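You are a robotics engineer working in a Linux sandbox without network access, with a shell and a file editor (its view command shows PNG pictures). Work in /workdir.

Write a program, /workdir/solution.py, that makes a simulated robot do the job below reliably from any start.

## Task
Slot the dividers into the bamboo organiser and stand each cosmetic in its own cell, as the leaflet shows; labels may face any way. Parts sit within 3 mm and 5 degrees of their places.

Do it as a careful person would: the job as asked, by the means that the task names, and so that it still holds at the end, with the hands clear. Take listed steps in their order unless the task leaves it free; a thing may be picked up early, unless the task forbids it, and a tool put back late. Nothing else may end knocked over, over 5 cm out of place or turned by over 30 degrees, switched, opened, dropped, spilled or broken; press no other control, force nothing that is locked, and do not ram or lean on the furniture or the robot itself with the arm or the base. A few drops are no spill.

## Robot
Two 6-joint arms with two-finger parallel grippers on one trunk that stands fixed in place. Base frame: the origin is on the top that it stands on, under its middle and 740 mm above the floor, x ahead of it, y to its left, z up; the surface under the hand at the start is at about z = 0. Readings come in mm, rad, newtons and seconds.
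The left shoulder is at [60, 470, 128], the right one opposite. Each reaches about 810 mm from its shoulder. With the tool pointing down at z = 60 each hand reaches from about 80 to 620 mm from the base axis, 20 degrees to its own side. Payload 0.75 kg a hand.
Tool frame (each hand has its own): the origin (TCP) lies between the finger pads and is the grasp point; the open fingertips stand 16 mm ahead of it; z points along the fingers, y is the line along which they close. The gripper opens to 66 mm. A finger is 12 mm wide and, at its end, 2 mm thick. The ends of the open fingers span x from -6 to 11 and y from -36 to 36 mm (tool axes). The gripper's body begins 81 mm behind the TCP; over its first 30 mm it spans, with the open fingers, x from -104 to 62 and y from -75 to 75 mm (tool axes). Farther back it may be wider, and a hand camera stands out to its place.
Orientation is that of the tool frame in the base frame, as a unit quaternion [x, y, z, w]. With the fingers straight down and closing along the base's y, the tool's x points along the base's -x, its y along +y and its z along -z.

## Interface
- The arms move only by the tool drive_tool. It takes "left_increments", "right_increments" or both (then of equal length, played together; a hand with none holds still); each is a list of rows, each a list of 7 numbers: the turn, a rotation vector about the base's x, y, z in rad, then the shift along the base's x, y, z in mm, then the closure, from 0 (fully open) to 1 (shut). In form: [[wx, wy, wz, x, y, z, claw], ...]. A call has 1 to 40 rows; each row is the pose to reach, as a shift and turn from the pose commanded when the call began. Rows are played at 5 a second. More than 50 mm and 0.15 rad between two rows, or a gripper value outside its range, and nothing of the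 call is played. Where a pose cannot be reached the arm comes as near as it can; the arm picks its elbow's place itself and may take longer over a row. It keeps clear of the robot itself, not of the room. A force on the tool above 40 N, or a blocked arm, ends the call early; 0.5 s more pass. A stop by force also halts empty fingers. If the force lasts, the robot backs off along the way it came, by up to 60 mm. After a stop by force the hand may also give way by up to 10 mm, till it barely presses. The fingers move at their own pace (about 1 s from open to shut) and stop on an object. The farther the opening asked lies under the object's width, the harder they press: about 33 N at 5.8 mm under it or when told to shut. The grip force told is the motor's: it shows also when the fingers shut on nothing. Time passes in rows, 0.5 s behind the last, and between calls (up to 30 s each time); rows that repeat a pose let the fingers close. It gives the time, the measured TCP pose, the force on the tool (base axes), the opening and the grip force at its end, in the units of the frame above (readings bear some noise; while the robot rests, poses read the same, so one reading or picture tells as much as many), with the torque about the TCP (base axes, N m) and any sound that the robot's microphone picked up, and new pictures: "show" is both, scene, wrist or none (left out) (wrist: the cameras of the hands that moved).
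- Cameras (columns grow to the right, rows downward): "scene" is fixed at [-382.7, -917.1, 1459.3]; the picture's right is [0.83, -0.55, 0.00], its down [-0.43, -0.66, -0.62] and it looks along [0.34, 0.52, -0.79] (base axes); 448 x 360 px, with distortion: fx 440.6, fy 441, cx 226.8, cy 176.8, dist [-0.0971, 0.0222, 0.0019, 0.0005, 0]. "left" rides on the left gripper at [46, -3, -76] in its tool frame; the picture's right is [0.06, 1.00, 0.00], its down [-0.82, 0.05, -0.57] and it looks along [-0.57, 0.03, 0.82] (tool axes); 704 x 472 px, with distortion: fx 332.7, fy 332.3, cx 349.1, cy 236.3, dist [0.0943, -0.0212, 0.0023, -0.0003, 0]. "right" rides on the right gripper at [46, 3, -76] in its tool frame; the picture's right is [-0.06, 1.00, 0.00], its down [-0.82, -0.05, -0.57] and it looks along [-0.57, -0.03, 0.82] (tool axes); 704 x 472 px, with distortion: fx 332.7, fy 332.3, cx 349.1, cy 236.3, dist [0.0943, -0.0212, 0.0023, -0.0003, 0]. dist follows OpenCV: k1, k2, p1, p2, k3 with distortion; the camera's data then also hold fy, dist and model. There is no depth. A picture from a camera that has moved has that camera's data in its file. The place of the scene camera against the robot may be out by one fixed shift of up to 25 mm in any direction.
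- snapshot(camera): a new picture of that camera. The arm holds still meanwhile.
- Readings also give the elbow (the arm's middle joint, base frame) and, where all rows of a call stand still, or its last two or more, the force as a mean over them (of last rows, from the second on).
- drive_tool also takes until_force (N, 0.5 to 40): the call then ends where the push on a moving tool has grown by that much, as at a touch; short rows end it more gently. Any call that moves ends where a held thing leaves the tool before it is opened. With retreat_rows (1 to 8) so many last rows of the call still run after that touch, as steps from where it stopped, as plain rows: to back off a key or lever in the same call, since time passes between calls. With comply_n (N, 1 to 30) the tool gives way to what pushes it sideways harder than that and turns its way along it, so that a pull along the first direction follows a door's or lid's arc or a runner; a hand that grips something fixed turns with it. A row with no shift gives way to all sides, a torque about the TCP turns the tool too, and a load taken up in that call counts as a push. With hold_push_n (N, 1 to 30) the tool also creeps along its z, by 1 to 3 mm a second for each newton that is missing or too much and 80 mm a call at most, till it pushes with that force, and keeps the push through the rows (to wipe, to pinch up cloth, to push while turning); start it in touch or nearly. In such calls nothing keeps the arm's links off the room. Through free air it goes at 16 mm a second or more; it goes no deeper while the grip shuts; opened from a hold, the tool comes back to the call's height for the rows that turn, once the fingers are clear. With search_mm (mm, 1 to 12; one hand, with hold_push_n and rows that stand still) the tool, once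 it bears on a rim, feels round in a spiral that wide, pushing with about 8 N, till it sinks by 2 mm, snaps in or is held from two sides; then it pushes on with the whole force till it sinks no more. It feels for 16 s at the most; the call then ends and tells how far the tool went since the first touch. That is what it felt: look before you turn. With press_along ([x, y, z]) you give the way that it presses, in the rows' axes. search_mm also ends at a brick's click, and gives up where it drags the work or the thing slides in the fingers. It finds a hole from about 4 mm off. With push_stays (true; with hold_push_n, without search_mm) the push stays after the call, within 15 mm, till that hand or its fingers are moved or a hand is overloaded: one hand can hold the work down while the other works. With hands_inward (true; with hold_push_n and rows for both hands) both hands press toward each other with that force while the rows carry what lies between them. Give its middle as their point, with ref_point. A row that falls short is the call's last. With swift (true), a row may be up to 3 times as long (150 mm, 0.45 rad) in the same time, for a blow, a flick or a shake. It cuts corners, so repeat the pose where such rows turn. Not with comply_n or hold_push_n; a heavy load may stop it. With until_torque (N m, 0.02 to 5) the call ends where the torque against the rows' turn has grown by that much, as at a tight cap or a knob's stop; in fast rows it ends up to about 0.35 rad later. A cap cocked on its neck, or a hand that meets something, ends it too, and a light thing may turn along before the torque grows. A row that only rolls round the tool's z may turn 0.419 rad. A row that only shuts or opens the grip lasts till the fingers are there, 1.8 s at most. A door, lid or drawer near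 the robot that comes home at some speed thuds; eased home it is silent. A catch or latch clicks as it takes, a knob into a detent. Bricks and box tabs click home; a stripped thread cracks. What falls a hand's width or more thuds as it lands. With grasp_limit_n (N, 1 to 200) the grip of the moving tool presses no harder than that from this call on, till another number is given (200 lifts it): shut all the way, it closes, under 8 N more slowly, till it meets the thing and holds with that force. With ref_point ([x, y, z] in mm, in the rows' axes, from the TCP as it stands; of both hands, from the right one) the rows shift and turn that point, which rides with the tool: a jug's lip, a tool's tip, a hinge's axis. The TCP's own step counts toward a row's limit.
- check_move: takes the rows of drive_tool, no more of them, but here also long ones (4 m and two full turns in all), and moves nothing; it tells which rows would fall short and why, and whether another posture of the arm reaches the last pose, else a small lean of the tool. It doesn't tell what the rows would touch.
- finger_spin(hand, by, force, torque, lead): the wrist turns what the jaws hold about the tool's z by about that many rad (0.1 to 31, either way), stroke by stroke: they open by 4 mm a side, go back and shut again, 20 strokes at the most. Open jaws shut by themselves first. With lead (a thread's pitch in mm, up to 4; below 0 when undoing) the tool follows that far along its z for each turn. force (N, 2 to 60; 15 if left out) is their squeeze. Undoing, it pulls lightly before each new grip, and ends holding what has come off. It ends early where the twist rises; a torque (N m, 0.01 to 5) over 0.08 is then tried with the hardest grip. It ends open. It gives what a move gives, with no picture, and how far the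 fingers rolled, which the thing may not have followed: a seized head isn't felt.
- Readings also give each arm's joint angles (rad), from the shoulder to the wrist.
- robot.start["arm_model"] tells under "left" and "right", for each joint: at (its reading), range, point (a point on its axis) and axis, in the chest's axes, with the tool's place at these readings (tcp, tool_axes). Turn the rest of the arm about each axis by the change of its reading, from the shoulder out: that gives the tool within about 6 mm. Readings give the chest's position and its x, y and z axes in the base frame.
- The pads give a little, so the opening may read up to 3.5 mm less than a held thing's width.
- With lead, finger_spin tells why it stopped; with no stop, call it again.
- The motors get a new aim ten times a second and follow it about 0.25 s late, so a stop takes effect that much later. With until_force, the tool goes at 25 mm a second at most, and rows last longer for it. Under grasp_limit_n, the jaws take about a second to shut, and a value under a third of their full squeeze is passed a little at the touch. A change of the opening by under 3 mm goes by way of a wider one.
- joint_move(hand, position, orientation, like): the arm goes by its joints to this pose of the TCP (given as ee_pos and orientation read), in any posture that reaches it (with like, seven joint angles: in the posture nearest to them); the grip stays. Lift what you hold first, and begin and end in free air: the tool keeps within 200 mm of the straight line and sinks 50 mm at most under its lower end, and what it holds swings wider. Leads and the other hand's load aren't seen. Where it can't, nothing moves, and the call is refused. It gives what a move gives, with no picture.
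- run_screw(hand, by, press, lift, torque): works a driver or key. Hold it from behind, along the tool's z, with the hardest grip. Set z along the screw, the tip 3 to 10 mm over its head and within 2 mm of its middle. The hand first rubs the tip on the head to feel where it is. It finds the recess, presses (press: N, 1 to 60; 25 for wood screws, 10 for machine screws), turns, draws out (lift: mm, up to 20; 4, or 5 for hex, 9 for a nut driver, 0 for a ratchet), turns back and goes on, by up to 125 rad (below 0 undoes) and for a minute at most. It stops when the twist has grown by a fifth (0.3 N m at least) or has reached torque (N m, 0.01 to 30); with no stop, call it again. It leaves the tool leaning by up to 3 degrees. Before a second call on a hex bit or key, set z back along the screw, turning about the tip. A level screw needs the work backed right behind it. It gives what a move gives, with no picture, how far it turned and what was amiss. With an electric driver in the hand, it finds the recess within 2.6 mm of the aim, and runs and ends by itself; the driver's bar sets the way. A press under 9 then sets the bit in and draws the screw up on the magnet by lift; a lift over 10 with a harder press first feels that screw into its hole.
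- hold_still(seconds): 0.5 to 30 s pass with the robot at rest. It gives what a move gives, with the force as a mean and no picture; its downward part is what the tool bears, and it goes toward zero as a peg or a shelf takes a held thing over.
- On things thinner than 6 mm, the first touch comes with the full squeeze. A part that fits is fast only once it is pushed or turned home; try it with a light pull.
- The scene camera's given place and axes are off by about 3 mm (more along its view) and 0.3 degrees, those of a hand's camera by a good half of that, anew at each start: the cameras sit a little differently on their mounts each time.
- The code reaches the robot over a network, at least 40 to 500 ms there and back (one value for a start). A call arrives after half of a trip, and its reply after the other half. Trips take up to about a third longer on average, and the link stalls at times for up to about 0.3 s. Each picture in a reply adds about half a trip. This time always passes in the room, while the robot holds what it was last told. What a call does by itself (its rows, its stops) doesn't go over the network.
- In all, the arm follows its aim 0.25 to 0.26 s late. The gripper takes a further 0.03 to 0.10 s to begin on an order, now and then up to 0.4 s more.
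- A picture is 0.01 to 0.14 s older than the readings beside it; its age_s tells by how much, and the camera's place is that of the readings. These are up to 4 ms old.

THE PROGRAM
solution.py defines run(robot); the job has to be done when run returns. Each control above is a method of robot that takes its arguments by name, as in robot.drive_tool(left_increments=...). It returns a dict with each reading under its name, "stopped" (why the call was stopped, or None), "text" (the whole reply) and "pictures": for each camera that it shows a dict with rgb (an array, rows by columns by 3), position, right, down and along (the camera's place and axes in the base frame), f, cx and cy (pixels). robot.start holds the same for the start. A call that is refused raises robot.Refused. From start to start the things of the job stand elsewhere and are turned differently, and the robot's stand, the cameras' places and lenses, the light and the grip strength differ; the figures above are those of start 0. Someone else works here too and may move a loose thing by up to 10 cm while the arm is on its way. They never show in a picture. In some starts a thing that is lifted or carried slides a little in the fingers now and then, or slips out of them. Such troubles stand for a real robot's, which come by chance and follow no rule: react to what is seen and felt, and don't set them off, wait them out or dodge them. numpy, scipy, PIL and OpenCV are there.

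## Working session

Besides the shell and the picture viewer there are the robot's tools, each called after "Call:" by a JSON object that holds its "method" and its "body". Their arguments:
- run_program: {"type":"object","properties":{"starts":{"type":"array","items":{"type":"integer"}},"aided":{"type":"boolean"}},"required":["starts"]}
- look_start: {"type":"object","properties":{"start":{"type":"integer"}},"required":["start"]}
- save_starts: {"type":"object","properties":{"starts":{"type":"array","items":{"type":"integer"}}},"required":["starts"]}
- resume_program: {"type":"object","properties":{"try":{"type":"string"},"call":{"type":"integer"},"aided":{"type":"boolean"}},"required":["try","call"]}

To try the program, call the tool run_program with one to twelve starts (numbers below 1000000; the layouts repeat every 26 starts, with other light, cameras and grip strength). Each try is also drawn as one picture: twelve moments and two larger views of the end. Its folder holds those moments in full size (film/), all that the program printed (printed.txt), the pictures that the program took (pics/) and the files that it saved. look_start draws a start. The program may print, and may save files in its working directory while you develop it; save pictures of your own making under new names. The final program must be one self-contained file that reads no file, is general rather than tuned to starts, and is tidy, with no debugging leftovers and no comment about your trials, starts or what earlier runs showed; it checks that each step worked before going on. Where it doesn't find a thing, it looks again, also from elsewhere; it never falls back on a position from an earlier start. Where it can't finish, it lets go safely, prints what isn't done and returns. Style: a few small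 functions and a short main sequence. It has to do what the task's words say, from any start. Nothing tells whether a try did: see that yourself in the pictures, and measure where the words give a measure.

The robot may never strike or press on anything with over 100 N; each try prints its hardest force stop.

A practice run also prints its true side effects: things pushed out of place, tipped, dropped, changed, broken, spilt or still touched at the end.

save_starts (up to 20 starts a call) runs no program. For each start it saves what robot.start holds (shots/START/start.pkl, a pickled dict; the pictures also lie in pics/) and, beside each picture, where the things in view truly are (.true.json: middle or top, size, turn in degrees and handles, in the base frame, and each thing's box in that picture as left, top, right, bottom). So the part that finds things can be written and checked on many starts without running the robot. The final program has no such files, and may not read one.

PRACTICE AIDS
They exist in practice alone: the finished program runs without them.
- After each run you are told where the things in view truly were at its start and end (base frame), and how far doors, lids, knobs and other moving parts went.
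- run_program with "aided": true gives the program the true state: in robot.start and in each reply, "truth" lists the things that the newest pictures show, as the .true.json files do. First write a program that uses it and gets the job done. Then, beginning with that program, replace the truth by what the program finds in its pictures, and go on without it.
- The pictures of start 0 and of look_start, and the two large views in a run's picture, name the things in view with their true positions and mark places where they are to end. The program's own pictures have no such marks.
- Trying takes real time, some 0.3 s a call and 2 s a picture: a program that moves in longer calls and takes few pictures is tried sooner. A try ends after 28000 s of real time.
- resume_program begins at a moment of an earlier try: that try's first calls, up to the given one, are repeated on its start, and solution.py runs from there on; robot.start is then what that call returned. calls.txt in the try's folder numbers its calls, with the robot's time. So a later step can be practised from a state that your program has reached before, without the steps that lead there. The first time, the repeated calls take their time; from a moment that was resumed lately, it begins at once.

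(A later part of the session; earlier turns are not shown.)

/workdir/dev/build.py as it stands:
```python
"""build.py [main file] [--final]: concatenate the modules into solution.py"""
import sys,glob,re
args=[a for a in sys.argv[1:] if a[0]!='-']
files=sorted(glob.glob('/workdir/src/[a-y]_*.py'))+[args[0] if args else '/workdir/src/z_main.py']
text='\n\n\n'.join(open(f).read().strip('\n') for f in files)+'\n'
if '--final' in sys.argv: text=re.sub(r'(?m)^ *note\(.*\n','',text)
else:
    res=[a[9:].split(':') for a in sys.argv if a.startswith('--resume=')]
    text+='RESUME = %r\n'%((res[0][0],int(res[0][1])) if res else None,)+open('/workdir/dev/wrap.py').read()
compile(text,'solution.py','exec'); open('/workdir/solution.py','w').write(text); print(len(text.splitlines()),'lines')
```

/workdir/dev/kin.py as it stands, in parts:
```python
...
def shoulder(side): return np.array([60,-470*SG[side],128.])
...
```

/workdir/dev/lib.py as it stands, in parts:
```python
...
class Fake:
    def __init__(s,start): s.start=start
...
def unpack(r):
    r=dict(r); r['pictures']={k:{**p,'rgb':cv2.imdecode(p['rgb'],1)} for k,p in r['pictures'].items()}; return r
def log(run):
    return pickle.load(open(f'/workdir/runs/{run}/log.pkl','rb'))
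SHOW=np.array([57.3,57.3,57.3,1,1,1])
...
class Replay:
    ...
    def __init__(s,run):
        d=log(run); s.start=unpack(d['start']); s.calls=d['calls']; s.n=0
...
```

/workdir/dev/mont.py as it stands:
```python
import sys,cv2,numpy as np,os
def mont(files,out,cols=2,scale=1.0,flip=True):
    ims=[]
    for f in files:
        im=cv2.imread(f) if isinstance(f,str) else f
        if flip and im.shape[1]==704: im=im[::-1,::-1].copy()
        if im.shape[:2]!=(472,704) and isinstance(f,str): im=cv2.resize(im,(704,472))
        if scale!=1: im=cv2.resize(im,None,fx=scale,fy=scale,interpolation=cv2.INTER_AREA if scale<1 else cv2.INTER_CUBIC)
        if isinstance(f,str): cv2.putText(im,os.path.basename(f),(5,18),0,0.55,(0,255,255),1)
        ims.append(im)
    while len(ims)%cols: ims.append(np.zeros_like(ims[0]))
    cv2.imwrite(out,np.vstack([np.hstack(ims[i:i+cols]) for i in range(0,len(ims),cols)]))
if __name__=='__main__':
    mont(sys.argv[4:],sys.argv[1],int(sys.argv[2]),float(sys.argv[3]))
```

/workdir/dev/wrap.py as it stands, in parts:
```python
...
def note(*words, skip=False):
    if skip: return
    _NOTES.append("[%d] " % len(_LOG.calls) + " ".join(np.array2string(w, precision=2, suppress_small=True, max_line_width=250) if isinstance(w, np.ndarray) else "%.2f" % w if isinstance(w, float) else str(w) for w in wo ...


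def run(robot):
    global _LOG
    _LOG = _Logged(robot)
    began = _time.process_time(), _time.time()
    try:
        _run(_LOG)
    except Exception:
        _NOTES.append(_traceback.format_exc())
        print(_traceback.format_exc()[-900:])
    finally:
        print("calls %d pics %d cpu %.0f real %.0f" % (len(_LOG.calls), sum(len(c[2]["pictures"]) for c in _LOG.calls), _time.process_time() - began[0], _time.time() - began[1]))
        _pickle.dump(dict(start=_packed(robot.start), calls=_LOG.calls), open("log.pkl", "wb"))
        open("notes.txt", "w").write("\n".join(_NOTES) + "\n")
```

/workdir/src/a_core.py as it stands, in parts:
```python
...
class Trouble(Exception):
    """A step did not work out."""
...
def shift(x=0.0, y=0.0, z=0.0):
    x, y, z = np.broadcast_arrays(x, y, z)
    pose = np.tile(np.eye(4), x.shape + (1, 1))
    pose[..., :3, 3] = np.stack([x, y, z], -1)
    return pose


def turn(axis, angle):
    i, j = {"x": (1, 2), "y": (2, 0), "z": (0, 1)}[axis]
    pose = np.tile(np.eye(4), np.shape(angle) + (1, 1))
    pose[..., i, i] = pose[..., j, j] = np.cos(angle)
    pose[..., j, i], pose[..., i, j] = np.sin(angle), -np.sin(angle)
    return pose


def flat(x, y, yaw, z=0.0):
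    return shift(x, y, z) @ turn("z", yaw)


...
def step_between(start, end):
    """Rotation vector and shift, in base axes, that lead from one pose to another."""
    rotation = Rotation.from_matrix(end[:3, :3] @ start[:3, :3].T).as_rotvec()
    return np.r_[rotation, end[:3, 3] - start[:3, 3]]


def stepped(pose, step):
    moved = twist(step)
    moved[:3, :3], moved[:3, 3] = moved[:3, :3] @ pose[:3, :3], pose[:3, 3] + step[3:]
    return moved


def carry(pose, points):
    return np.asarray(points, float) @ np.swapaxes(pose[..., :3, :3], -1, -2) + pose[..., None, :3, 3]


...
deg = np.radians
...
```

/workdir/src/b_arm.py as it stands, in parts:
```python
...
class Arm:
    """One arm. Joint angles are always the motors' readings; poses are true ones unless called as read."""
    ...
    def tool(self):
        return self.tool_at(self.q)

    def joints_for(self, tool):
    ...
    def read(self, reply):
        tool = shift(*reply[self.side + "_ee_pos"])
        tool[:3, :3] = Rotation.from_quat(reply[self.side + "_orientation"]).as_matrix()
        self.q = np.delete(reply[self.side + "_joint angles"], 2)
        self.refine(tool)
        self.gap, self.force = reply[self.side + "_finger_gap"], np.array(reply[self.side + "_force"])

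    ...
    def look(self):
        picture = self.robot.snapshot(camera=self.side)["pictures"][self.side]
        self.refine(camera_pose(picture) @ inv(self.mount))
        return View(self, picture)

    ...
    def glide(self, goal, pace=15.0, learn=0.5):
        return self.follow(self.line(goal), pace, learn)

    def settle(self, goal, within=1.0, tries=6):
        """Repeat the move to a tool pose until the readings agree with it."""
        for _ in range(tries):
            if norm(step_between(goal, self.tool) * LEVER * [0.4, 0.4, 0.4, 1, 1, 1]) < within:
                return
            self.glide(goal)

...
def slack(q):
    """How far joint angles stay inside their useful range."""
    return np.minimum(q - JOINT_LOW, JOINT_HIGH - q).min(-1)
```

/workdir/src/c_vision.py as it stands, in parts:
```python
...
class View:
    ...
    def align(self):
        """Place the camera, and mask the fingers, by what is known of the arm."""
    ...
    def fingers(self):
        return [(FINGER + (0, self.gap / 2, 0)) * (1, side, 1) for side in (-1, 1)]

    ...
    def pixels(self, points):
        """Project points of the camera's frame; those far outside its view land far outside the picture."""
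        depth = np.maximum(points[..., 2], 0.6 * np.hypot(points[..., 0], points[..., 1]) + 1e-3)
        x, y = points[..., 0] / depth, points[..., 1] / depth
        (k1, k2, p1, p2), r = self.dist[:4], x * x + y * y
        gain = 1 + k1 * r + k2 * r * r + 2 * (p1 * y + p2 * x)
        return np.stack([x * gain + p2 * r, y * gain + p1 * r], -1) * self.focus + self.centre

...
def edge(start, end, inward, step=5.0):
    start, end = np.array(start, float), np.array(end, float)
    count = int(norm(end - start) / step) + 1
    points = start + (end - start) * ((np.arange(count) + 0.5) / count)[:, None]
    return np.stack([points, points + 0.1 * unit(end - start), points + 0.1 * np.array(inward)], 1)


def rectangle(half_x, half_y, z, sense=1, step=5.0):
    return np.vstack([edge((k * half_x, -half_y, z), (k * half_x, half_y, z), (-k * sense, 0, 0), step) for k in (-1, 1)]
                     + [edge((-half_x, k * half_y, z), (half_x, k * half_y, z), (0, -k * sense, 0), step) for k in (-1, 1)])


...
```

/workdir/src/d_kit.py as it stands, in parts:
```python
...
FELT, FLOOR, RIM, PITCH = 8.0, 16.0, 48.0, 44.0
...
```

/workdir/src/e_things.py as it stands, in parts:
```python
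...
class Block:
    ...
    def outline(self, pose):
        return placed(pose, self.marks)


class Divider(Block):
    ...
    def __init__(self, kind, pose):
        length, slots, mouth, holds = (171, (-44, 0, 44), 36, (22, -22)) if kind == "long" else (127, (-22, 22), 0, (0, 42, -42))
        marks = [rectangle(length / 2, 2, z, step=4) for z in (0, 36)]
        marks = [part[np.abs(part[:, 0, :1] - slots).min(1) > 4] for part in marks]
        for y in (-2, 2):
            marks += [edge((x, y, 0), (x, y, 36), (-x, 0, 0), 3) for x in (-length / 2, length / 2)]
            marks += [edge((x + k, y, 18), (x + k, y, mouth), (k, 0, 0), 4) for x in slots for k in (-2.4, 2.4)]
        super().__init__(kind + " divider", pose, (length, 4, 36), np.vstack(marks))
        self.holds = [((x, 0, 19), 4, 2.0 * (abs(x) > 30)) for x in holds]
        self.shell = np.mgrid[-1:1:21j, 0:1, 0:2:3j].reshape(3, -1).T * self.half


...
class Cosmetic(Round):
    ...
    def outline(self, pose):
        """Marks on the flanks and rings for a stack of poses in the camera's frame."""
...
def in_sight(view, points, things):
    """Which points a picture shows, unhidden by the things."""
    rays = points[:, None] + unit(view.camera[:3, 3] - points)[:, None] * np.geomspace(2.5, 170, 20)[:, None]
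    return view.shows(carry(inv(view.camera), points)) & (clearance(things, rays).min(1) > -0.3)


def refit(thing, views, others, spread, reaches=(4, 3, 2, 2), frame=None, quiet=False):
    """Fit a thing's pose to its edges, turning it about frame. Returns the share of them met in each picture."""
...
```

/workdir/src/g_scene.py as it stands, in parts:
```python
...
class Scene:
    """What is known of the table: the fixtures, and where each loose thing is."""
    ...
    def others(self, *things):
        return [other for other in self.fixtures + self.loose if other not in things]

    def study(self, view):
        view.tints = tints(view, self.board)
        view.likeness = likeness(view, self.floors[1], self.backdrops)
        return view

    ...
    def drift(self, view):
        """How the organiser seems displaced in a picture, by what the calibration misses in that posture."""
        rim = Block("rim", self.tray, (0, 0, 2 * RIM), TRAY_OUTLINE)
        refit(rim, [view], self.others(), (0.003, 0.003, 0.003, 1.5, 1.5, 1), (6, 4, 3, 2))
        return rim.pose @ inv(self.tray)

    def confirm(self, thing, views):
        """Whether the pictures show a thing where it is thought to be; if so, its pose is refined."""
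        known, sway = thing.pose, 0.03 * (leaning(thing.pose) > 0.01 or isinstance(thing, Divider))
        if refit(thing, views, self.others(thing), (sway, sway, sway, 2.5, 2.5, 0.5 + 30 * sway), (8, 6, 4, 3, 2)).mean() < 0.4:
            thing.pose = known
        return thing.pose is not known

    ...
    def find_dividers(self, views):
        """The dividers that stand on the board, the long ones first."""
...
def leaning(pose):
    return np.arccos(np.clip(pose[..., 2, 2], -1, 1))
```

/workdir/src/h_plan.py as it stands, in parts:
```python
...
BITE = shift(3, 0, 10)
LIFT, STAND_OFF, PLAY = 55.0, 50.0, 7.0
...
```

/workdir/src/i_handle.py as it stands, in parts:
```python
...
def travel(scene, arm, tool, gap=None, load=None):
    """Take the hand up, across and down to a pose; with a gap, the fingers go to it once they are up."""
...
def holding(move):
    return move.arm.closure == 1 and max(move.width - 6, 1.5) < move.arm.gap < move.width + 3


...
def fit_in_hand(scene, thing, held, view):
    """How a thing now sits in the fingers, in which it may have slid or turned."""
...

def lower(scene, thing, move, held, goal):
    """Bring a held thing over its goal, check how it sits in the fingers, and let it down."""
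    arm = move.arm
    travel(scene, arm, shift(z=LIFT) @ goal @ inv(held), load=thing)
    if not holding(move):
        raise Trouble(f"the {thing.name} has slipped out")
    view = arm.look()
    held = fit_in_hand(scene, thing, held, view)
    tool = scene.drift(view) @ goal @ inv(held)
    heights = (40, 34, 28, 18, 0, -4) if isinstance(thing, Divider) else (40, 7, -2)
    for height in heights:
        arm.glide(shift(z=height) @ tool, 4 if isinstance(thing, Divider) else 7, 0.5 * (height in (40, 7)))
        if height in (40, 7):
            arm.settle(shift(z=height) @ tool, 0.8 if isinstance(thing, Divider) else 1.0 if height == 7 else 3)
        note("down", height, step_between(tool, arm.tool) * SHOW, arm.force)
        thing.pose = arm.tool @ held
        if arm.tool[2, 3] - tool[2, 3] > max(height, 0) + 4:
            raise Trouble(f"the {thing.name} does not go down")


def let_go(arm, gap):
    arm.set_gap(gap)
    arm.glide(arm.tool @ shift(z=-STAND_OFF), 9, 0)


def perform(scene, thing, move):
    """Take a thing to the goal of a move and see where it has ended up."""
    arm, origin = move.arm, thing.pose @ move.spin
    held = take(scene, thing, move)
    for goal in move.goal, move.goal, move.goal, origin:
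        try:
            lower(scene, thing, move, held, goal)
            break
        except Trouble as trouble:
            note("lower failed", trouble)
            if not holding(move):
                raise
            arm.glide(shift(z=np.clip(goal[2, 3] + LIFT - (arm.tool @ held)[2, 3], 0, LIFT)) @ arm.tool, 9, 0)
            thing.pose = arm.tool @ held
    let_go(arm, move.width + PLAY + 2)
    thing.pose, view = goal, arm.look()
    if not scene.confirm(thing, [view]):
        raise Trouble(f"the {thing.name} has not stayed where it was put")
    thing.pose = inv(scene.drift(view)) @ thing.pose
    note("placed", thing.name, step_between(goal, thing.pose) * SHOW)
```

View /workdir/v/p.png

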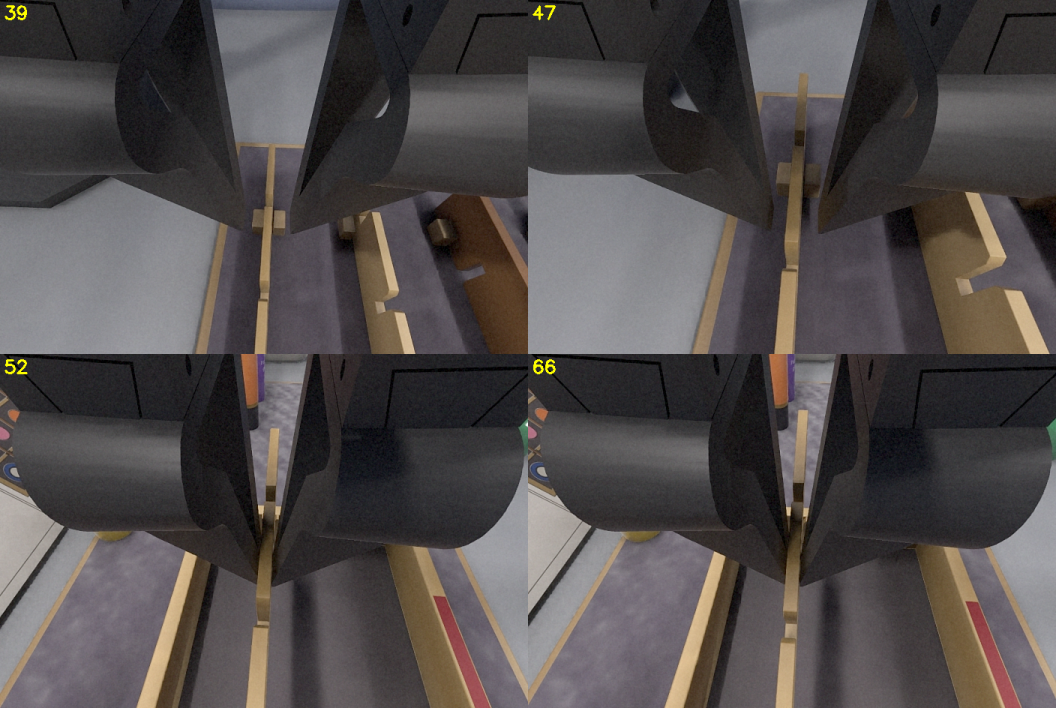

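```bash
cd /workdir/dev && export OMP_NUM_THREADS=1 OPENBLAS_NUM_THREADS=1 && cat > x1.py <<'E'
from lib import *
from mont import mont
d=log('011_start0')
def pic(k): return list(unpack(d['calls'][k-1][2])['pictures'].values())[0]['rgb'][::-1,::-1,::-1]
def z(im,x,y,w,h,s): return cv2.resize(np.uint8(255*(im[y:y+h,x:x+w]/255)**.7),None,fx=s,fy=s,interpolation=cv2.INTER_CUBIC)
a=pic(59); b=pic(54); c=pic(26); e=pic(98-1) if d['calls'][96][2]['pictures'] else a
mont([z(a,240,170,150,100,4),z(b,290,10,120,80,5),z(c,420,270,180,120,10/3),z(c,300,240,120,80,5)],'/workdir/v/p.png',2,1,False)
E
python x1.py
```

```text
(no output)
```

View /workdir/v/p.png

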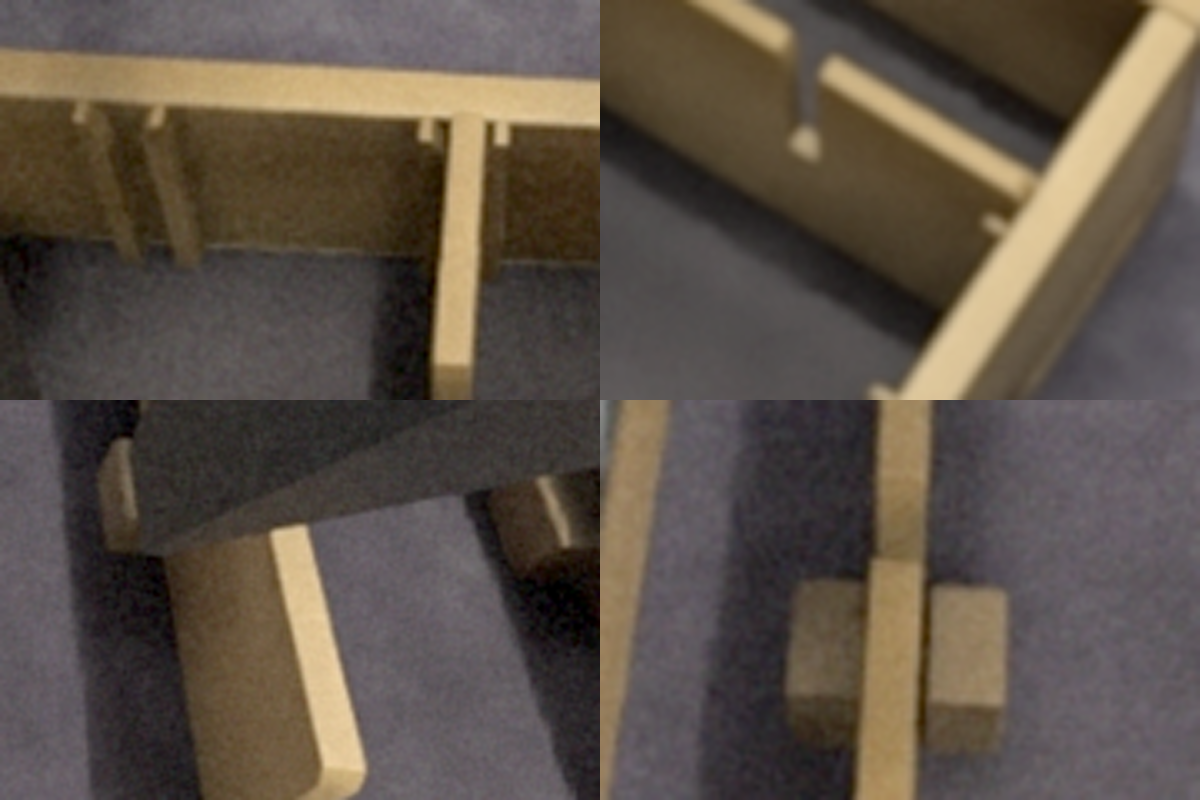

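```bash
cd /workdir/dev && export OMP_NUM_THREADS=1 OPENBLAS_NUM_THREADS=1 && cat >> lib.py <<'E'
def load(run):
    """arms, scene (no loose things), {call number: view}, {call number: reply}"""
    d=log(run); F=Fake(unpack(d['start'])); arms=[Arm(F,s) for s in('left','right')]; V={}
    for n,(nm,a,r) in enumerate(d['calls'],1):
        if nm=='snapshot':
            A=arms[a['camera']=='right']; F.snapshot=lambda camera,r=r:unpack(r); V[n]=A.look()
        else:
            for A in arms:
                if A.side+'_increments' in a: A.read(r)
    first=list(V.values())[:16]; f=f'/workdir/runs/{run}/calib.pkl'; g=globals(); real=g['calibrate']
    if not os.path.exists(f): pickle.dump((*real(arms,first),[a.error for a in arms]),open(f,'wb'))
    tray,board,E=pickle.load(open(f,'rb'))
    for a,e in zip(arms,E): a.error=e
    for v in V.values(): v.align()
    g['calibrate']=lambda a,v:(tray,board); S=Scene(arms,first); g['calibrate']=real
    return arms,S,V,{n:c[2] for n,c in enumerate(d['calls'],1)}
def drawn(v,things,others=(),box=None,s=1):
    im=cv2.resize(np.uint8(255*(v.rgb[:,:,::-1]/255)**.7),None,fx=s,fy=s,interpolation=cv2.INTER_CUBIC)
    for t in things:
        m=t.outline((inv(v.camera)@t.pose)[None])[0][:,0]; m=m[in_sight(v,carry(v.camera,m),[t,*others])]
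        for p in (v.pixels(m)+.5)*s-.5: cv2.circle(im,tuple(np.int32(np.round(p))),1,(0,255,0),-1)
    im=im[::-1,::-1]
    return im.copy() if box is None else im[int(box[1]*s):int(box[3]*s),int(box[0]*s):int(box[2]*s)].copy()
E
python - <<'E'
p='/workdir/src/e_things.py'; s=open(p).read()
old=s[s.index("        length, slots, mouth, holds ="):s.index("        super().__init__(kind")]
new='''        length, slots, mouth, holds = (171, (-44, 0, 44), 36, (22, -22)) if kind == "long" else (127, (-22, 22), 0, (0, 42, -42))
        marks = [rectangle(length / 2, 2, z, step=4) for z in (0, 36)]
        marks = [part[np.abs(part[:, 0, :1] - slots).min(1) > 5] for part in marks]
        marks += [edge((x, -1, 36), (x, 1, 36), (-x, 0, 0), 0.7) for x in (-length / 2, length / 2)]
        for x, k in product(slots, (-1, 1)):
            marks += [edge((x + 4.4 * k, -1, mouth), (x + 4.4 * k, 1, mouth), (k, 0, 0), 1.5)]
            marks += [edge((x + 2.4 * k, y, 18), (x + 2.4 * k, y, mouth), (k, 0, 0), 4)[:-1] for y in (-2, 2)]
        marks += [edge((x, y, 0), (x, y, 36), (-x, 0, 0), 3) for x in (-length / 2, length / 2) for y in (-2, 2)]
'''
open(p,'w').write(s.replace(old,new))
E
cat > x2.py <<'E'
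from lib import *
from mont import mont
ims=[]
for run,ks in (('012_start3',(39,47)),('012_start5',(39,42)),('012_start0',(39,43))):
    arms,S,V,R=load(run); first=[S.study(v) for v in list(V.values())[:16]]; D=S.find_dividers(first); S.loose=D; d=D[0]; P=d.pose
    print(run,(inv(S.tray)@np.array([x.pose for x in D]))[:,:2,3].ravel())
    for k in ks:
        d.pose=P; ims.append(drawn(V[k],[d],box=(300,60,420,472),s=2))
        sh=refit(d,[V[k]],S.others(d),(0,0,.02,2,2,0),(8,6,4,3,2)); print(k,step_between(P,d.pose)*SHOW,sh)
mont(ims,'/workdir/v/p.png',6,1,False)
E
python x2.py
```

```text
012_start3 [-91.93 245.19 -37.93 245.44  16.04 245.48  70.09 245.46 124.16 244.91]
39 [-0.    0.    0.15 -0.25  0.14 -0.  ] [0.9]
47 [-0.   -0.    0.06 -0.38 -0.2  -0.  ] [0.77]
012_start5 [-92.15 245.12 -38.11 245.15  70.03 245.22  15.96 245.28 124.08 245.36]
39 [ 0.    0.    0.04  0.28  0.48 -0.  ] [0.92]
42 [0.   0.   0.02 0.24 0.06 0.  ] [0.82]
012_start0 [-92.19 245.45 -38.16 245.27  70.13 245.17  15.94 245.54 124.16 245.24]
39 [-0.   -0.   -0.01  0.34 -1.11 -0.  ] [0.93]
43 [-0.    0.    0.06  0.14 -0.21  0.  ] [0.83]
```

View /workdir/v/p.png

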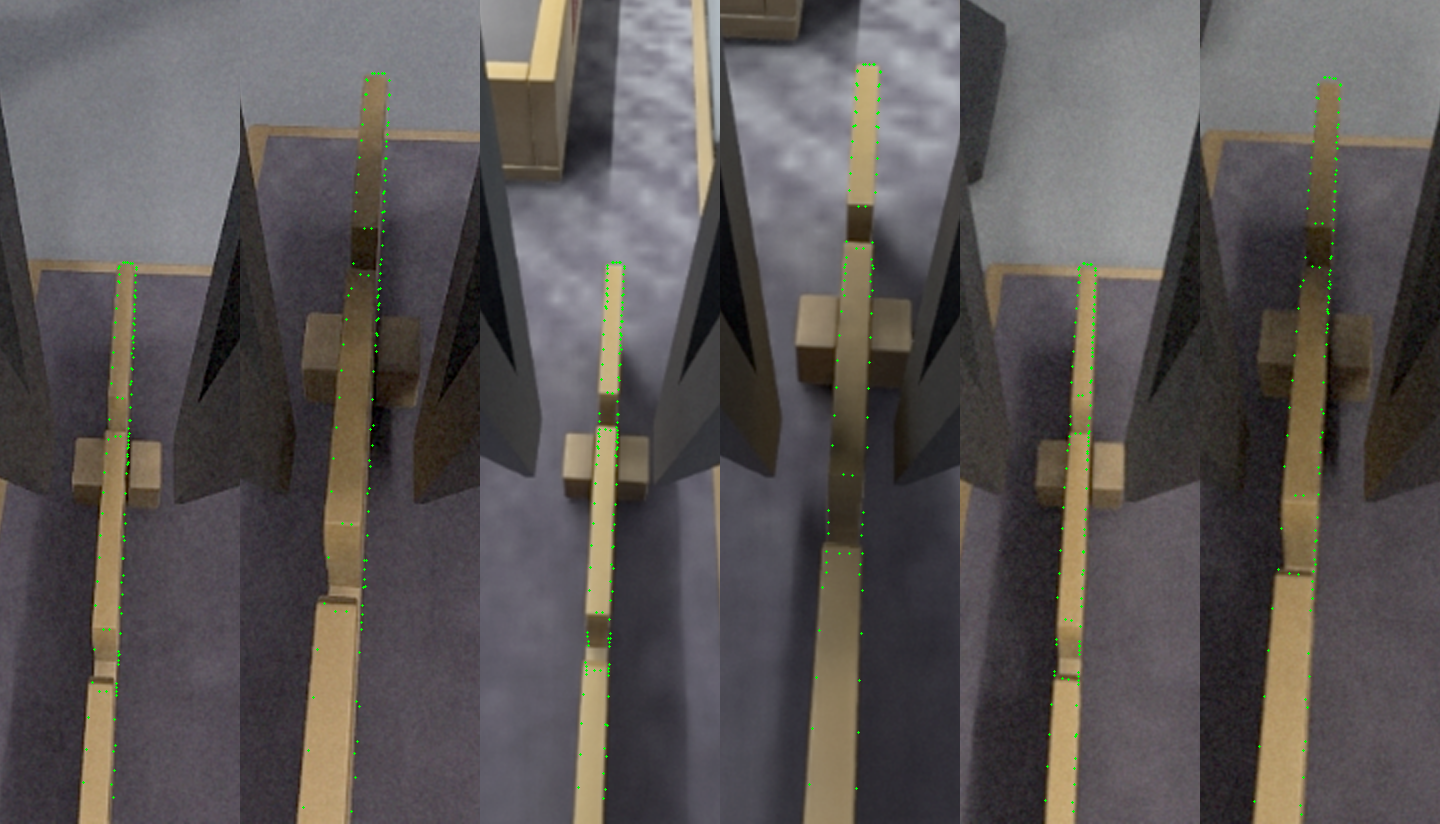

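```bash
cd /workdir/dev && export OMP_NUM_THREADS=1 OPENBLAS_NUM_THREADS=1 && cat > x3.py <<'E'
from lib import *
from mont import mont
ims=[]
for run,g,ks in (('012_start3',48,(52,66,78,92)),('012_start5',43,(47,)),('012_start0',44,(47,55,64,76))):
    arms,S,V,R=load(run); first=[S.study(v) for v in list(V.values())[:16]]; D=S.find_dividers(first); S.loose=D; d=D[0]; P=d.pose
    A=arms[0]; A.read(R[g]); held=inv(A.tool)@P; held[1,3]=0; print(run,held[:3,3])
    for k in ks:
      v=V[k]
      for spread in ((0.01,0.06,0.01,2,0.5,2),(0.01,0.06,0.01,.5,0.5,.5)):
        F=[]
        for angle in deg(np.arange(-15,16,3.)):
            d.pose=v.tool@BITE@turn('y',angle)@inv(BITE)@held
            sh=refit(d,[v],[],spread,(7,5,3,2),v.tool@BITE)[0]; F.append((sh,inv(v.tool)@d.pose))
        F.sort(key=lambda f:-f[0])
        show=lambda h:step_between(np.eye(4),inv(BITE)@h@inv(held)@BITE)*SHOW
        print(k,[(round(float(f[0]),2),np.round(show(f[1])[[1,3,5]],1).tolist()) for f in F[:3]],show(F[0][1])[[0,2,4]])
      d.pose=v.tool@F[0][1]; ims.append(drawn(v,[d],box=(320,60,400,472),s=2))
mont(ims,'/workdir/v/p.png',9,1,False)
E
python x3.py
```

```text
012_start3 [25.62  0.   28.59]
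52 [(0.9, [0.6, -0.6, 0.7]), (0.88, [0.2, 0.0, 0.6]), (0.85, [-2.6, -0.6, 1.4])] [-0.93 -0.33  0.08]
52 [(0.89, [0.5, 0.2, 0.3]), (0.88, [1.0, -0.3, 0.1]), (0.86, [-1.8, 0.1, 0.2])] [-0.92 -0.33  0.07]
66 [(0.81, [-8.9, 0.6, -0.6]), (0.81, [-8.7, 0.7, -0.7]), (0.77, [-6.2, 0.2, -0.5])] [-0.97 -0.42  0.17]
66 [(0.79, [-9.5, 0.3, 0.0]), (0.77, [-9.4, 0.3, 0.0]), (0.76, [-6.7, -0.1, -0.2])] [-1.01 -0.39  0.22]
78 [(0.9, [-8.9, 0.6, -0.5]), (0.9, [-8.8, 0.7, -0.7]), (0.88, [-8.8, -0.9, 0.3])] [-0.74 -0.35  0.03]
78 [(0.9, [-9.5, 0.3, 0.1]), (0.89, [-9.5, 0.3, 0.1]), (0.82, [-6.8, -0.1, -0.1])] [-0.72 -0.34  0.04]
92 [(0.92, [-12.9, 1.1, -1.6]), (0.88, [-14.2, 1.4, -0.9]), (0.8, [-10.2, -1.0, 0.5])] [-0.82 -0.38 -0.04]
92 [(0.88, [-14.6, 0.4, -0.0]), (0.88, [-14.6, 0.4, -0.1]), (0.79, [-8.0, -0.2, 0.1])] [-0.72 -0.36 -0.03]
012_start5 [22.98  0.   28.78]
47 [(0.8, [-5.4, -0.5, -0.3]), (0.8, [-13.1, -0.9, 2.4]), (0.78, [-5.8, -0.9, 0.3])] [ 0.16 -0.11 -0.01]
47 [(0.79, [-5.4, -0.5, -0.3]), (0.75, [-12.8, -0.2, 0.2]), (0.74, [-4.0, -0.1, -0.0])] [ 0.16 -0.11 -0.  ]
012_start0 [22.03  0.   29.68]
47 [(0.83, [1.7, 0.6, -1.2]), (0.81, [1.5, 0.5, -1.0]), (0.8, [2.4, 0.6, -1.9])] [-0.04 -0.47  0.13]
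47 [(0.79, [4.5, -0.2, -0.5]), (0.77, [4.6, -0.2, -0.5]), (0.77, [5.7, -0.3, -0.6])] [ 0.02 -0.53  0.17]
55 [(0.84, [-8.4, 0.7, -0.3]), (0.8, [-8.4, -0.7, 0.5]), (0.77, [-5.0, 0.8, -0.9])] [-0.03 -0.41  0.21]
55 [(0.84, [-8.7, 0.4, 0.1]), (0.81, [-6.1, 0.2, -0.2]), (0.8, [-8.1, -0.1, -0.1])] [ 0.01 -0.39  0.21]
64 [(0.81, [-14.5, -0.8, 0.7]), (0.81, [-9.2, 0.4, -0.1]), (0.81, [-14.7, 0.6, 0.1])] [ 0.06 -0.33  0.27]
64 [(0.83, [-9.3, 0.3, 0.1]), (0.82, [-14.0, -0.2, 0.1]), (0.81, [-9.5, 0.2, 0.1])] [-0.16 -0.49  0.23]
76 [(0.83, [-15.2, -0.8, -2.5]), (0.79, [-14.2, -0.8, -1.9]), (0.78, [-17.8, 1.1, -0.5])] [-0.18 -0.55  0.21]
76 [(0.84, [-19.7, 0.4, -0.0]), (0.73, [-11.2, -0.3, -0.1]), (0.73, [-11.1, -0.2, -0.1])] [-0.13 -0.47  0.25]
```

View /workdir/v/p.png

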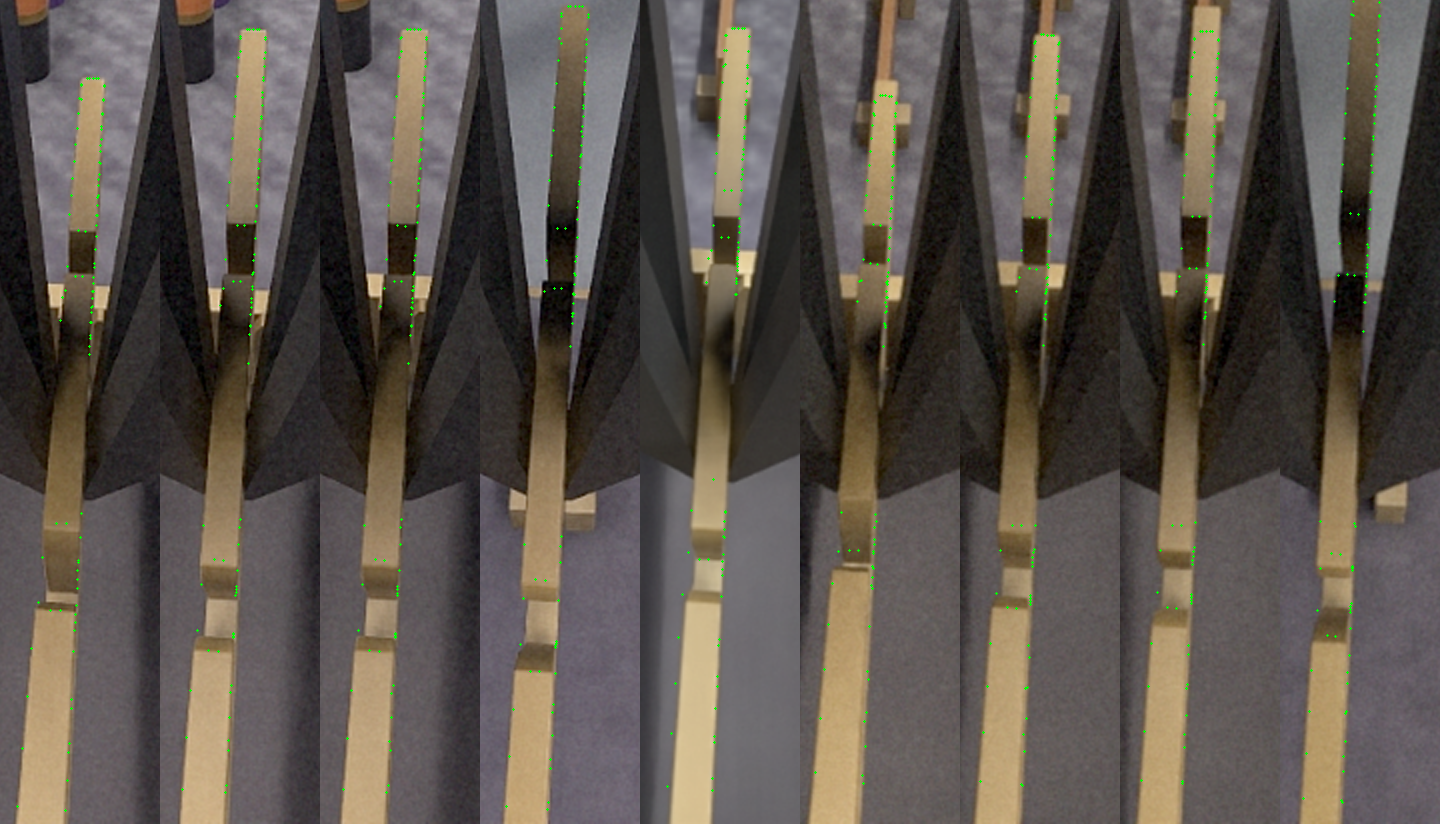

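```bash
cd /workdir && python - <<'E'
p='/workdir/src/i_handle.py'; s=open(p).read()
a=s.index("def lower(");b=s.index("def let_go(")
s=s[:a]+'''def carry_to(scene, thing, move, held, pose):
    """Take a held thing to a pose in the air and make sure that it is still in the fingers."""
    thing.pose = move.arm.tool @ held
    travel(scene, move.arm, pose @ inv(held), load=thing)
    thing.pose = move.arm.tool @ held
    if not holding(move):
        raise Trouble(f"the {thing.name} has slipped out")


def stand_down(scene, thing, move, held, goal):
    """Bring a held cosmetic over its place, see how it sits in the fingers and let it down. Returns whether it got there."""
    arm = move.arm
    carry_to(scene, thing, move, held, shift(z=LIFT) @ goal)
    view = arm.look()
    held[:] = fit_in_hand(scene, thing, held, view)
    tool = scene.drift(view) @ goal @ inv(held)
    arm.glide(shift(z=42) @ tool, 7)
    arm.settle(shift(z=42) @ tool, 3)
    arm.glide(shift(z=6) @ tool, 7)
    arm.settle(shift(z=6) @ tool, 1.1)
    note("above", step_between(tool, arm.tool) * SHOW, arm.force)
    arm.glide(shift(z=-2) @ tool, 3, 0)
    note("down", step_between(tool, arm.tool) * SHOW, arm.force)
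    return arm.tool[2, 3] < tool[2, 3] + 5


def square_up(scene, thing, move, held, goal):
    """Level a held divider by pressing it lightly on the organiser's rim, and see where along it the fingers are."""
    arm = move.arm
    walls = scene.tray @ (shift([-69.5, 69.5], 0, RIM) if thing.name == "long divider" else shift(0, [-91.5, 91.5], RIM))
    bench = shift(*min(walls[:, :3, 3], key=lambda wall: norm(wall - arm.shoulder[:3, 3])) - goal[:3, 3]) @ goal
    carry_to(scene, thing, move, held, shift(z=30) @ bench)
    arm.settle(shift(z=30) @ bench @ inv(held), 2)
    arm.glide(shift(z=-8) @ bench @ inv(held), 5, 0)
    note("pressed", step_between(bench @ inv(held), arm.tool) * SHOW, arm.force)
    arm.glide(shift(z=-1) @ arm.tool, 5, 0)
    view, nominal = arm.look(), inv(bench) @ arm.tool @ held
    drift = scene.drift(view)
    thing.pose = shift(z=drift[2, 3]) @ bench @ flat(*nominal[:2, 3], np.arctan2(nominal[1, 0], nominal[0, 0]))
    refit(thing, [view], [], (0, 0, 0.01, 1.5, 1.5, 0), (9, 6, 4, 3, 2))
    nominal = inv(move.grip)
    seen = stepped(nominal, step_between(nominal, inv(arm.tool) @ thing.pose) * [0, 1, 1, 1, 1, 1])
    note("squared", step_between(held, seen) * SHOW, step_between(bench @ inv(held), arm.tool) * SHOW, arm.force)
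    arm.glide(shift(z=14) @ arm.tool, 7, 0)
    return seen, drift


def slot_in(scene, thing, move, held, goal):
    """Dip one end of a held divider into its groove, push it to the wall and level it down. Returns whether it is home."""
    arm = move.arm
    held[:], drift = square_up(scene, thing, move, held, goal)
    along, height, dip = np.array([(-3, 47, 7.5), (-3, 34.5, 7.5), (4, 34.5, 7.5), (3, 26, 0), (0.5, 20, 0), (0, -4, 0)]).T
    ways = [drift @ goal @ shift(side * along, 0, height) @ turn("y", side * dip / thing.half[0]) @ inv(held) for side in (-1, 1)]
    way = max(ways, key=lambda tools: slack(arm.joints_for(tools)).min())
    arm.glide(way[0], 10)
    arm.settle(way[0], 1.1)
    for tool in way[1:]:
        note("slot", step_between(drift @ goal, arm.tool @ held) * SHOW, arm.force)
        arm.glide(tool, 3, 0)
    note("slot", step_between(drift @ goal, arm.tool @ held) * SHOW, arm.force)
    return arm.tool[2, 3] < way[-1, 2, 3] + 6


'''+s[b:]
a=s.index("    for goal in move.goal, move.goal")
s=s[:a]+'''    for _ in range(4):
        if (slot_in if isinstance(thing, Divider) else stand_down)(scene, thing, move, held, move.goal):
            break
        note("BLOCKED")
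        arm.glide(shift(z=LIFT) @ move.goal @ inv(held), 7, 0)
    else:
        raise SystemError("blocked")
    arm.glide(shift(z=-0.5) @ arm.tool, 3, 0)
    let_go(arm, move.width + PLAY + 2)
    view = arm.look()
    drift = scene.drift(view)
    thing.pose = drift @ move.goal
    seen = scene.confirm(thing, [view])
    thing.pose = inv(drift) @ thing.pose
    note("PLACED", thing.name, seen, step_between(move.goal, thing.pose) * SHOW)
    if not seen:
        raise Trouble(f"the {thing.name} has not stayed where it was put")
'''
s=s.replace("arm, origin = move.arm, thing.pose @ move.spin\n","arm = move.arm\n")
open(p,'w').write(s)
p='/workdir/src/g_scene.py'; s=open(p).read()
s=s.replace("(0.003, 0.003, 0.003, 1.5, 1.5, 1), (6, 4, 3, 2))","(0, 0, 0, 1.2, 1.2, 1), (6, 4, 3, 2))")
s=s.replace("0.03 * (leaning(thing.pose) > 0.01 or isinstance(thing, Divider))","0.03 * (leaning(thing.pose) > 0.01)").replace("(sway, sway, sway, 2.5, 2.5, 0.5 + 30 * sway)","(sway, sway, 0.03, 2.5, 2.5, 30 * sway)")
open(p,'w').write(s)
p='/workdir/dev/wrap.py'; s=open(p).read()
s=s.replace("print(_traceback.format_exc()[-900:])","print(_traceback.format_exc()[-200:])")
open(p,'w').write(s)
E
python dev/build.py
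```

```text
1255 lines
```

Call:
{"method": "run_program", "body": {"starts": [3,0,5]}}

```text
start 3: the program ran to its end; ended at 291 s after 105 calls; force stops 0; side effects: og long0 is still touched; picture: runs/013_start3/film.png
truly, at the start (base frame, mm): long divider middle [253.0, 313.0, 26.0], turned -90.0 degrees; long divider middle [307.0, 313.0, 26.0], turned -90.0 degrees; short divider middle [361.0, 313.0, 26.0], turned -90.0 degrees; short divider middle [415.0, 313.0, 26.0], turned -90.0 degrees; short divider middle [469.0, 313.0, 26.0], turned -90.0 degrees; primer bottle middle [465.0, 116.0, 58.0], turned -138.0 degrees; face mist middle [221.0, -313.0, 54.0], turned -44.0 degrees; lip gloss middle [397.0, -247.0, 57.0], turned -90.0 degrees; kabuki brush middle [479.0, -313.0, 46.0], turned 121.0 degrees; red lipstick middle [117.0, -218.0, 38.0], turned -98.0 degrees; pink lipstick middle [412.0, -314.0, 38.0], turned -87.0 degrees; orange lipstick middle [400.0, -186.0, 46.0], turned 49.0 degrees; blush stick middle [430.0, -96.0, 43.0], turned -34.0 degrees; blue nail varnish middle [268.0, -192.0, 45.0], turned -5.0 degrees; green nail varnish middle [125.0, -156.0, 37.0], turned -68.0 degrees; yellow nail varnish middle [494.0, -29.0, 45.0], turned 45.0 degrees
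truly, at the end (base frame, mm): long divider middle [366.0, 72.0, 90.0], turned 90.0 degrees; long divider middle [307.0, 313.0, 26.0], turned -90.0 degrees; short divider middle [361.0, 313.0, 26.0], turned -90.0 degrees; short divider middle [415.0, 313.0, 26.0], turned -90.0 degrees; short divider middle [469.0, 313.0, 26.0], turned -90.0 degrees; primer bottle middle [465.0, 116.0, 58.0], turned -138.0 degrees; face mist middle [221.0, -313.0, 54.0], turned -44.0 degrees; lip gloss middle [397.0, -247.0, 57.0], turned -90.0 degrees; kabuki brush middle [479.0, -313.0, 46.0], turned 121.0 degrees; red lipstick middle [117.0, -218.0, 38.0], turned -98.0 degrees; pink lipstick middle [412.0, -314.0, 38.0], turned -87.0 degrees; orange lipstick middle [400.0, -186.0, 46.0], turned 49.0 degrees; blush stick middle [430.0, -96.0, 43.0], turned -34.0 degrees; blue nail varnish middle [268.0, -192.0, 45.0], turned -5.0 degrees; green nail varnish middle [125.0, -156.0, 37.0], turned -68.0 degrees; yellow nail varnish middle [494.0, -29.0, 45.0], turned 45.0 degrees
File "solution.py", line 1184, in run
    perform(scene, thing, move)
    ~~~~~~~^^^^^^^^^^^^^^^^^^^^
  File "solution.py", line 1104, in perform
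    raise SystemError("blocked")
SystemError: blocked

calls 105 pics 22 cpu 7 real 400

start 0: the program ran to its end; ended at 362 s after 161 calls; force stops 0; side effects: og long1 is still touched; picture: runs/013_start0/film.png
truly, at the start (base frame, mm): long divider middle [203.0, 263.0, 26.0], turned -90.0 degrees; long divider middle [257.0, 263.0, 26.0], turned -90.0 degrees; short divider middle [311.0, 263.0, 26.0], turned -90.0 degrees; short divider middle [365.0, 263.0, 26.0], turned -90.0 degrees; short divider middle [419.0, 263.0, 26.0], turned -90.0 degrees; primer bottle middle [329.0, -229.0, 58.0], turned 86.0 degrees; face mist middle [216.0, -402.0, 54.0], turned 23.0 degrees; lip gloss middle [347.0, -297.0, 57.0], turned -90.0 degrees; kabuki brush middle [116.0, -39.0, 46.0], turned -19.0 degrees; red lipstick middle [108.0, -104.0, 38.0], turned 119.0 degrees; pink lipstick middle [157.0, 74.0, 38.0], turned 67.0 degrees; orange lipstick middle [188.0, 123.0, 46.0], turned -39.0 degrees; blush stick middle [247.0, -174.0, 43.0], turned -34.0 degrees; blue nail varnish middle [97.0, -261.0, 14.0], turned -93.0 degrees; green nail varnish middle [432.0, -302.0, 45.0], turned 120.0 degrees; yellow nail varnish middle [333.0, -151.0, 45.0], turned 14.0 degrees
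truly, at the end (base frame, mm): long divider middle [318.0, 22.0, 34.0], turned -90.0 degrees; long divider middle [274.0, 21.0, 91.0], turned -90.0 degrees; short divider middle [311.0, 263.0, 26.0], turned -90.0 degrees; short divider middle [419.0, 263.0, 26.0], turned -90.0 degrees; primer bottle middle [329.0, -229.0, 58.0], turned 86.0 degrees; face mist middle [216.0, -402.0, 54.0], turned 23.0 degrees; lip gloss middle [347.0, -297.0, 57.0], turned -90.0 degrees; kabuki brush middle [116.0, -39.0, 46.0], turned -19.0 degrees; red lipstick middle [108.0, -104.0, 38.0], turned 119.0 degrees; pink lipstick middle [157.0, 74.0, 38.0], turned 67.0 degrees; orange lipstick middle [188.0, 123.0, 46.0], turned -39.0 degrees; blush stick middle [247.0, -174.0, 43.0], turned -34.0 degrees; blue nail varnish middle [97.0, -261.0, 14.0], turned -93.0 degrees; green nail varnish middle [432.0, -302.0, 45.0], turned 120.0 degrees; yellow nail varnish middle [333.0, -151.0, 45.0], turned 14.0 degrees; bamboo organiser middle [296.0, 22.0, 28.0], turned -90.0 degrees
File "solution.py", line 1184, in run
    perform(scene, thing, move)
    ~~~~~~~^^^^^^^^^^^^^^^^^^^^
  File "solution.py", line 1104, in perform
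    raise SystemError("blocked")
SystemError: blocked

calls 161 pics 28 cpu 8 real 548

start 5: the program ran to its end; ended at 664 s after 256 calls; force stops 0; side effects: og short0 is still touched; picture: runs/013_start5/film.png
truly, at the start (base frame, mm): long divider middle [203.0, 213.0, 26.0], turned -90.0 degrees; long divider middle [257.0, 213.0, 26.0], turned -90.0 degrees; short divider middle [311.0, 213.0, 26.0], turned -90.0 degrees; short divider middle [365.0, 213.0, 26.0], turned -90.0 degrees; short divider middle [419.0, 213.0, 26.0], turned -90.0 degrees; primer bottle middle [442.0, -336.0, 58.0], turned -132.0 degrees; face mist middle [405.0, -158.0, 62.0], turned -117.0 degrees; lip gloss middle [347.0, -347.0, 57.0], turned -90.0 degrees; kabuki brush middle [116.0, 12.0, 46.0], turned 14.0 degrees; red lipstick middle [285.0, -349.0, 46.0], turned 45.0 degrees; pink lipstick middle [231.0, -452.0, 38.0], turned 140.0 degrees; orange lipstick middle [177.0, -412.0, 38.0], turned 174.0 degrees; blush stick middle [224.0, -245.0, 43.0], turned 121.0 degrees; blue nail varnish middle [288.0, -421.0, 37.0], turned 76.0 degrees; green nail varnish middle [292.0, -180.0, 45.0], turned 2.0 degrees; yellow nail varnish middle [406.0, -74.0, 45.0], turned -173.0 degrees
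truly, at the end (base frame, mm): long divider middle [318.0, -39.0, 34.0], turned 90.0 degrees; long divider middle [269.0, -28.0, 35.0], turned 92.0 degrees; short divider middle [289.0, -74.0, 106.0], turned -180.0 degrees; short divider middle [365.0, 213.0, 26.0], turned -90.0 degrees; short divider middle [419.0, 213.0, 26.0], turned -90.0 degrees; primer bottle middle [442.0, -336.0, 58.0], turned -132.0 degrees; face mist middle [405.0, -158.0, 62.0], turned -117.0 degrees; lip gloss middle [347.0, -347.0, 57.0], turned -90.0 degrees; kabuki brush middle [116.0, 12.0, 46.0], turned 14.0 degrees; red lipstick middle [285.0, -349.0, 46.0], turned 45.0 degrees; pink lipstick middle [231.0, -452.0, 38.0], turned 140.0 degrees; orange lipstick middle [177.0, -412.0, 38.0], turned 174.0 degrees; blush stick middle [224.0, -245.0, 43.0], turned 121.0 degrees; blue nail varnish middle [288.0, -421.0, 37.0], turned 76.0 degrees; green nail varnish middle [292.0, -180.0, 45.0], turned 2.0 degrees; yellow nail varnish middle [406.0, -74.0, 45.0], turned -173.0 degrees
File "solution.py", line 1184, in run
    perform(scene, thing, move)
    ~~~~~~~^^^^^^^^^^^^^^^^^^^^
  File "solution.py", line 1104, in perform
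    raise SystemError("blocked")
SystemError: blocked

calls 256 pics 42 cpu 11 real 956
```

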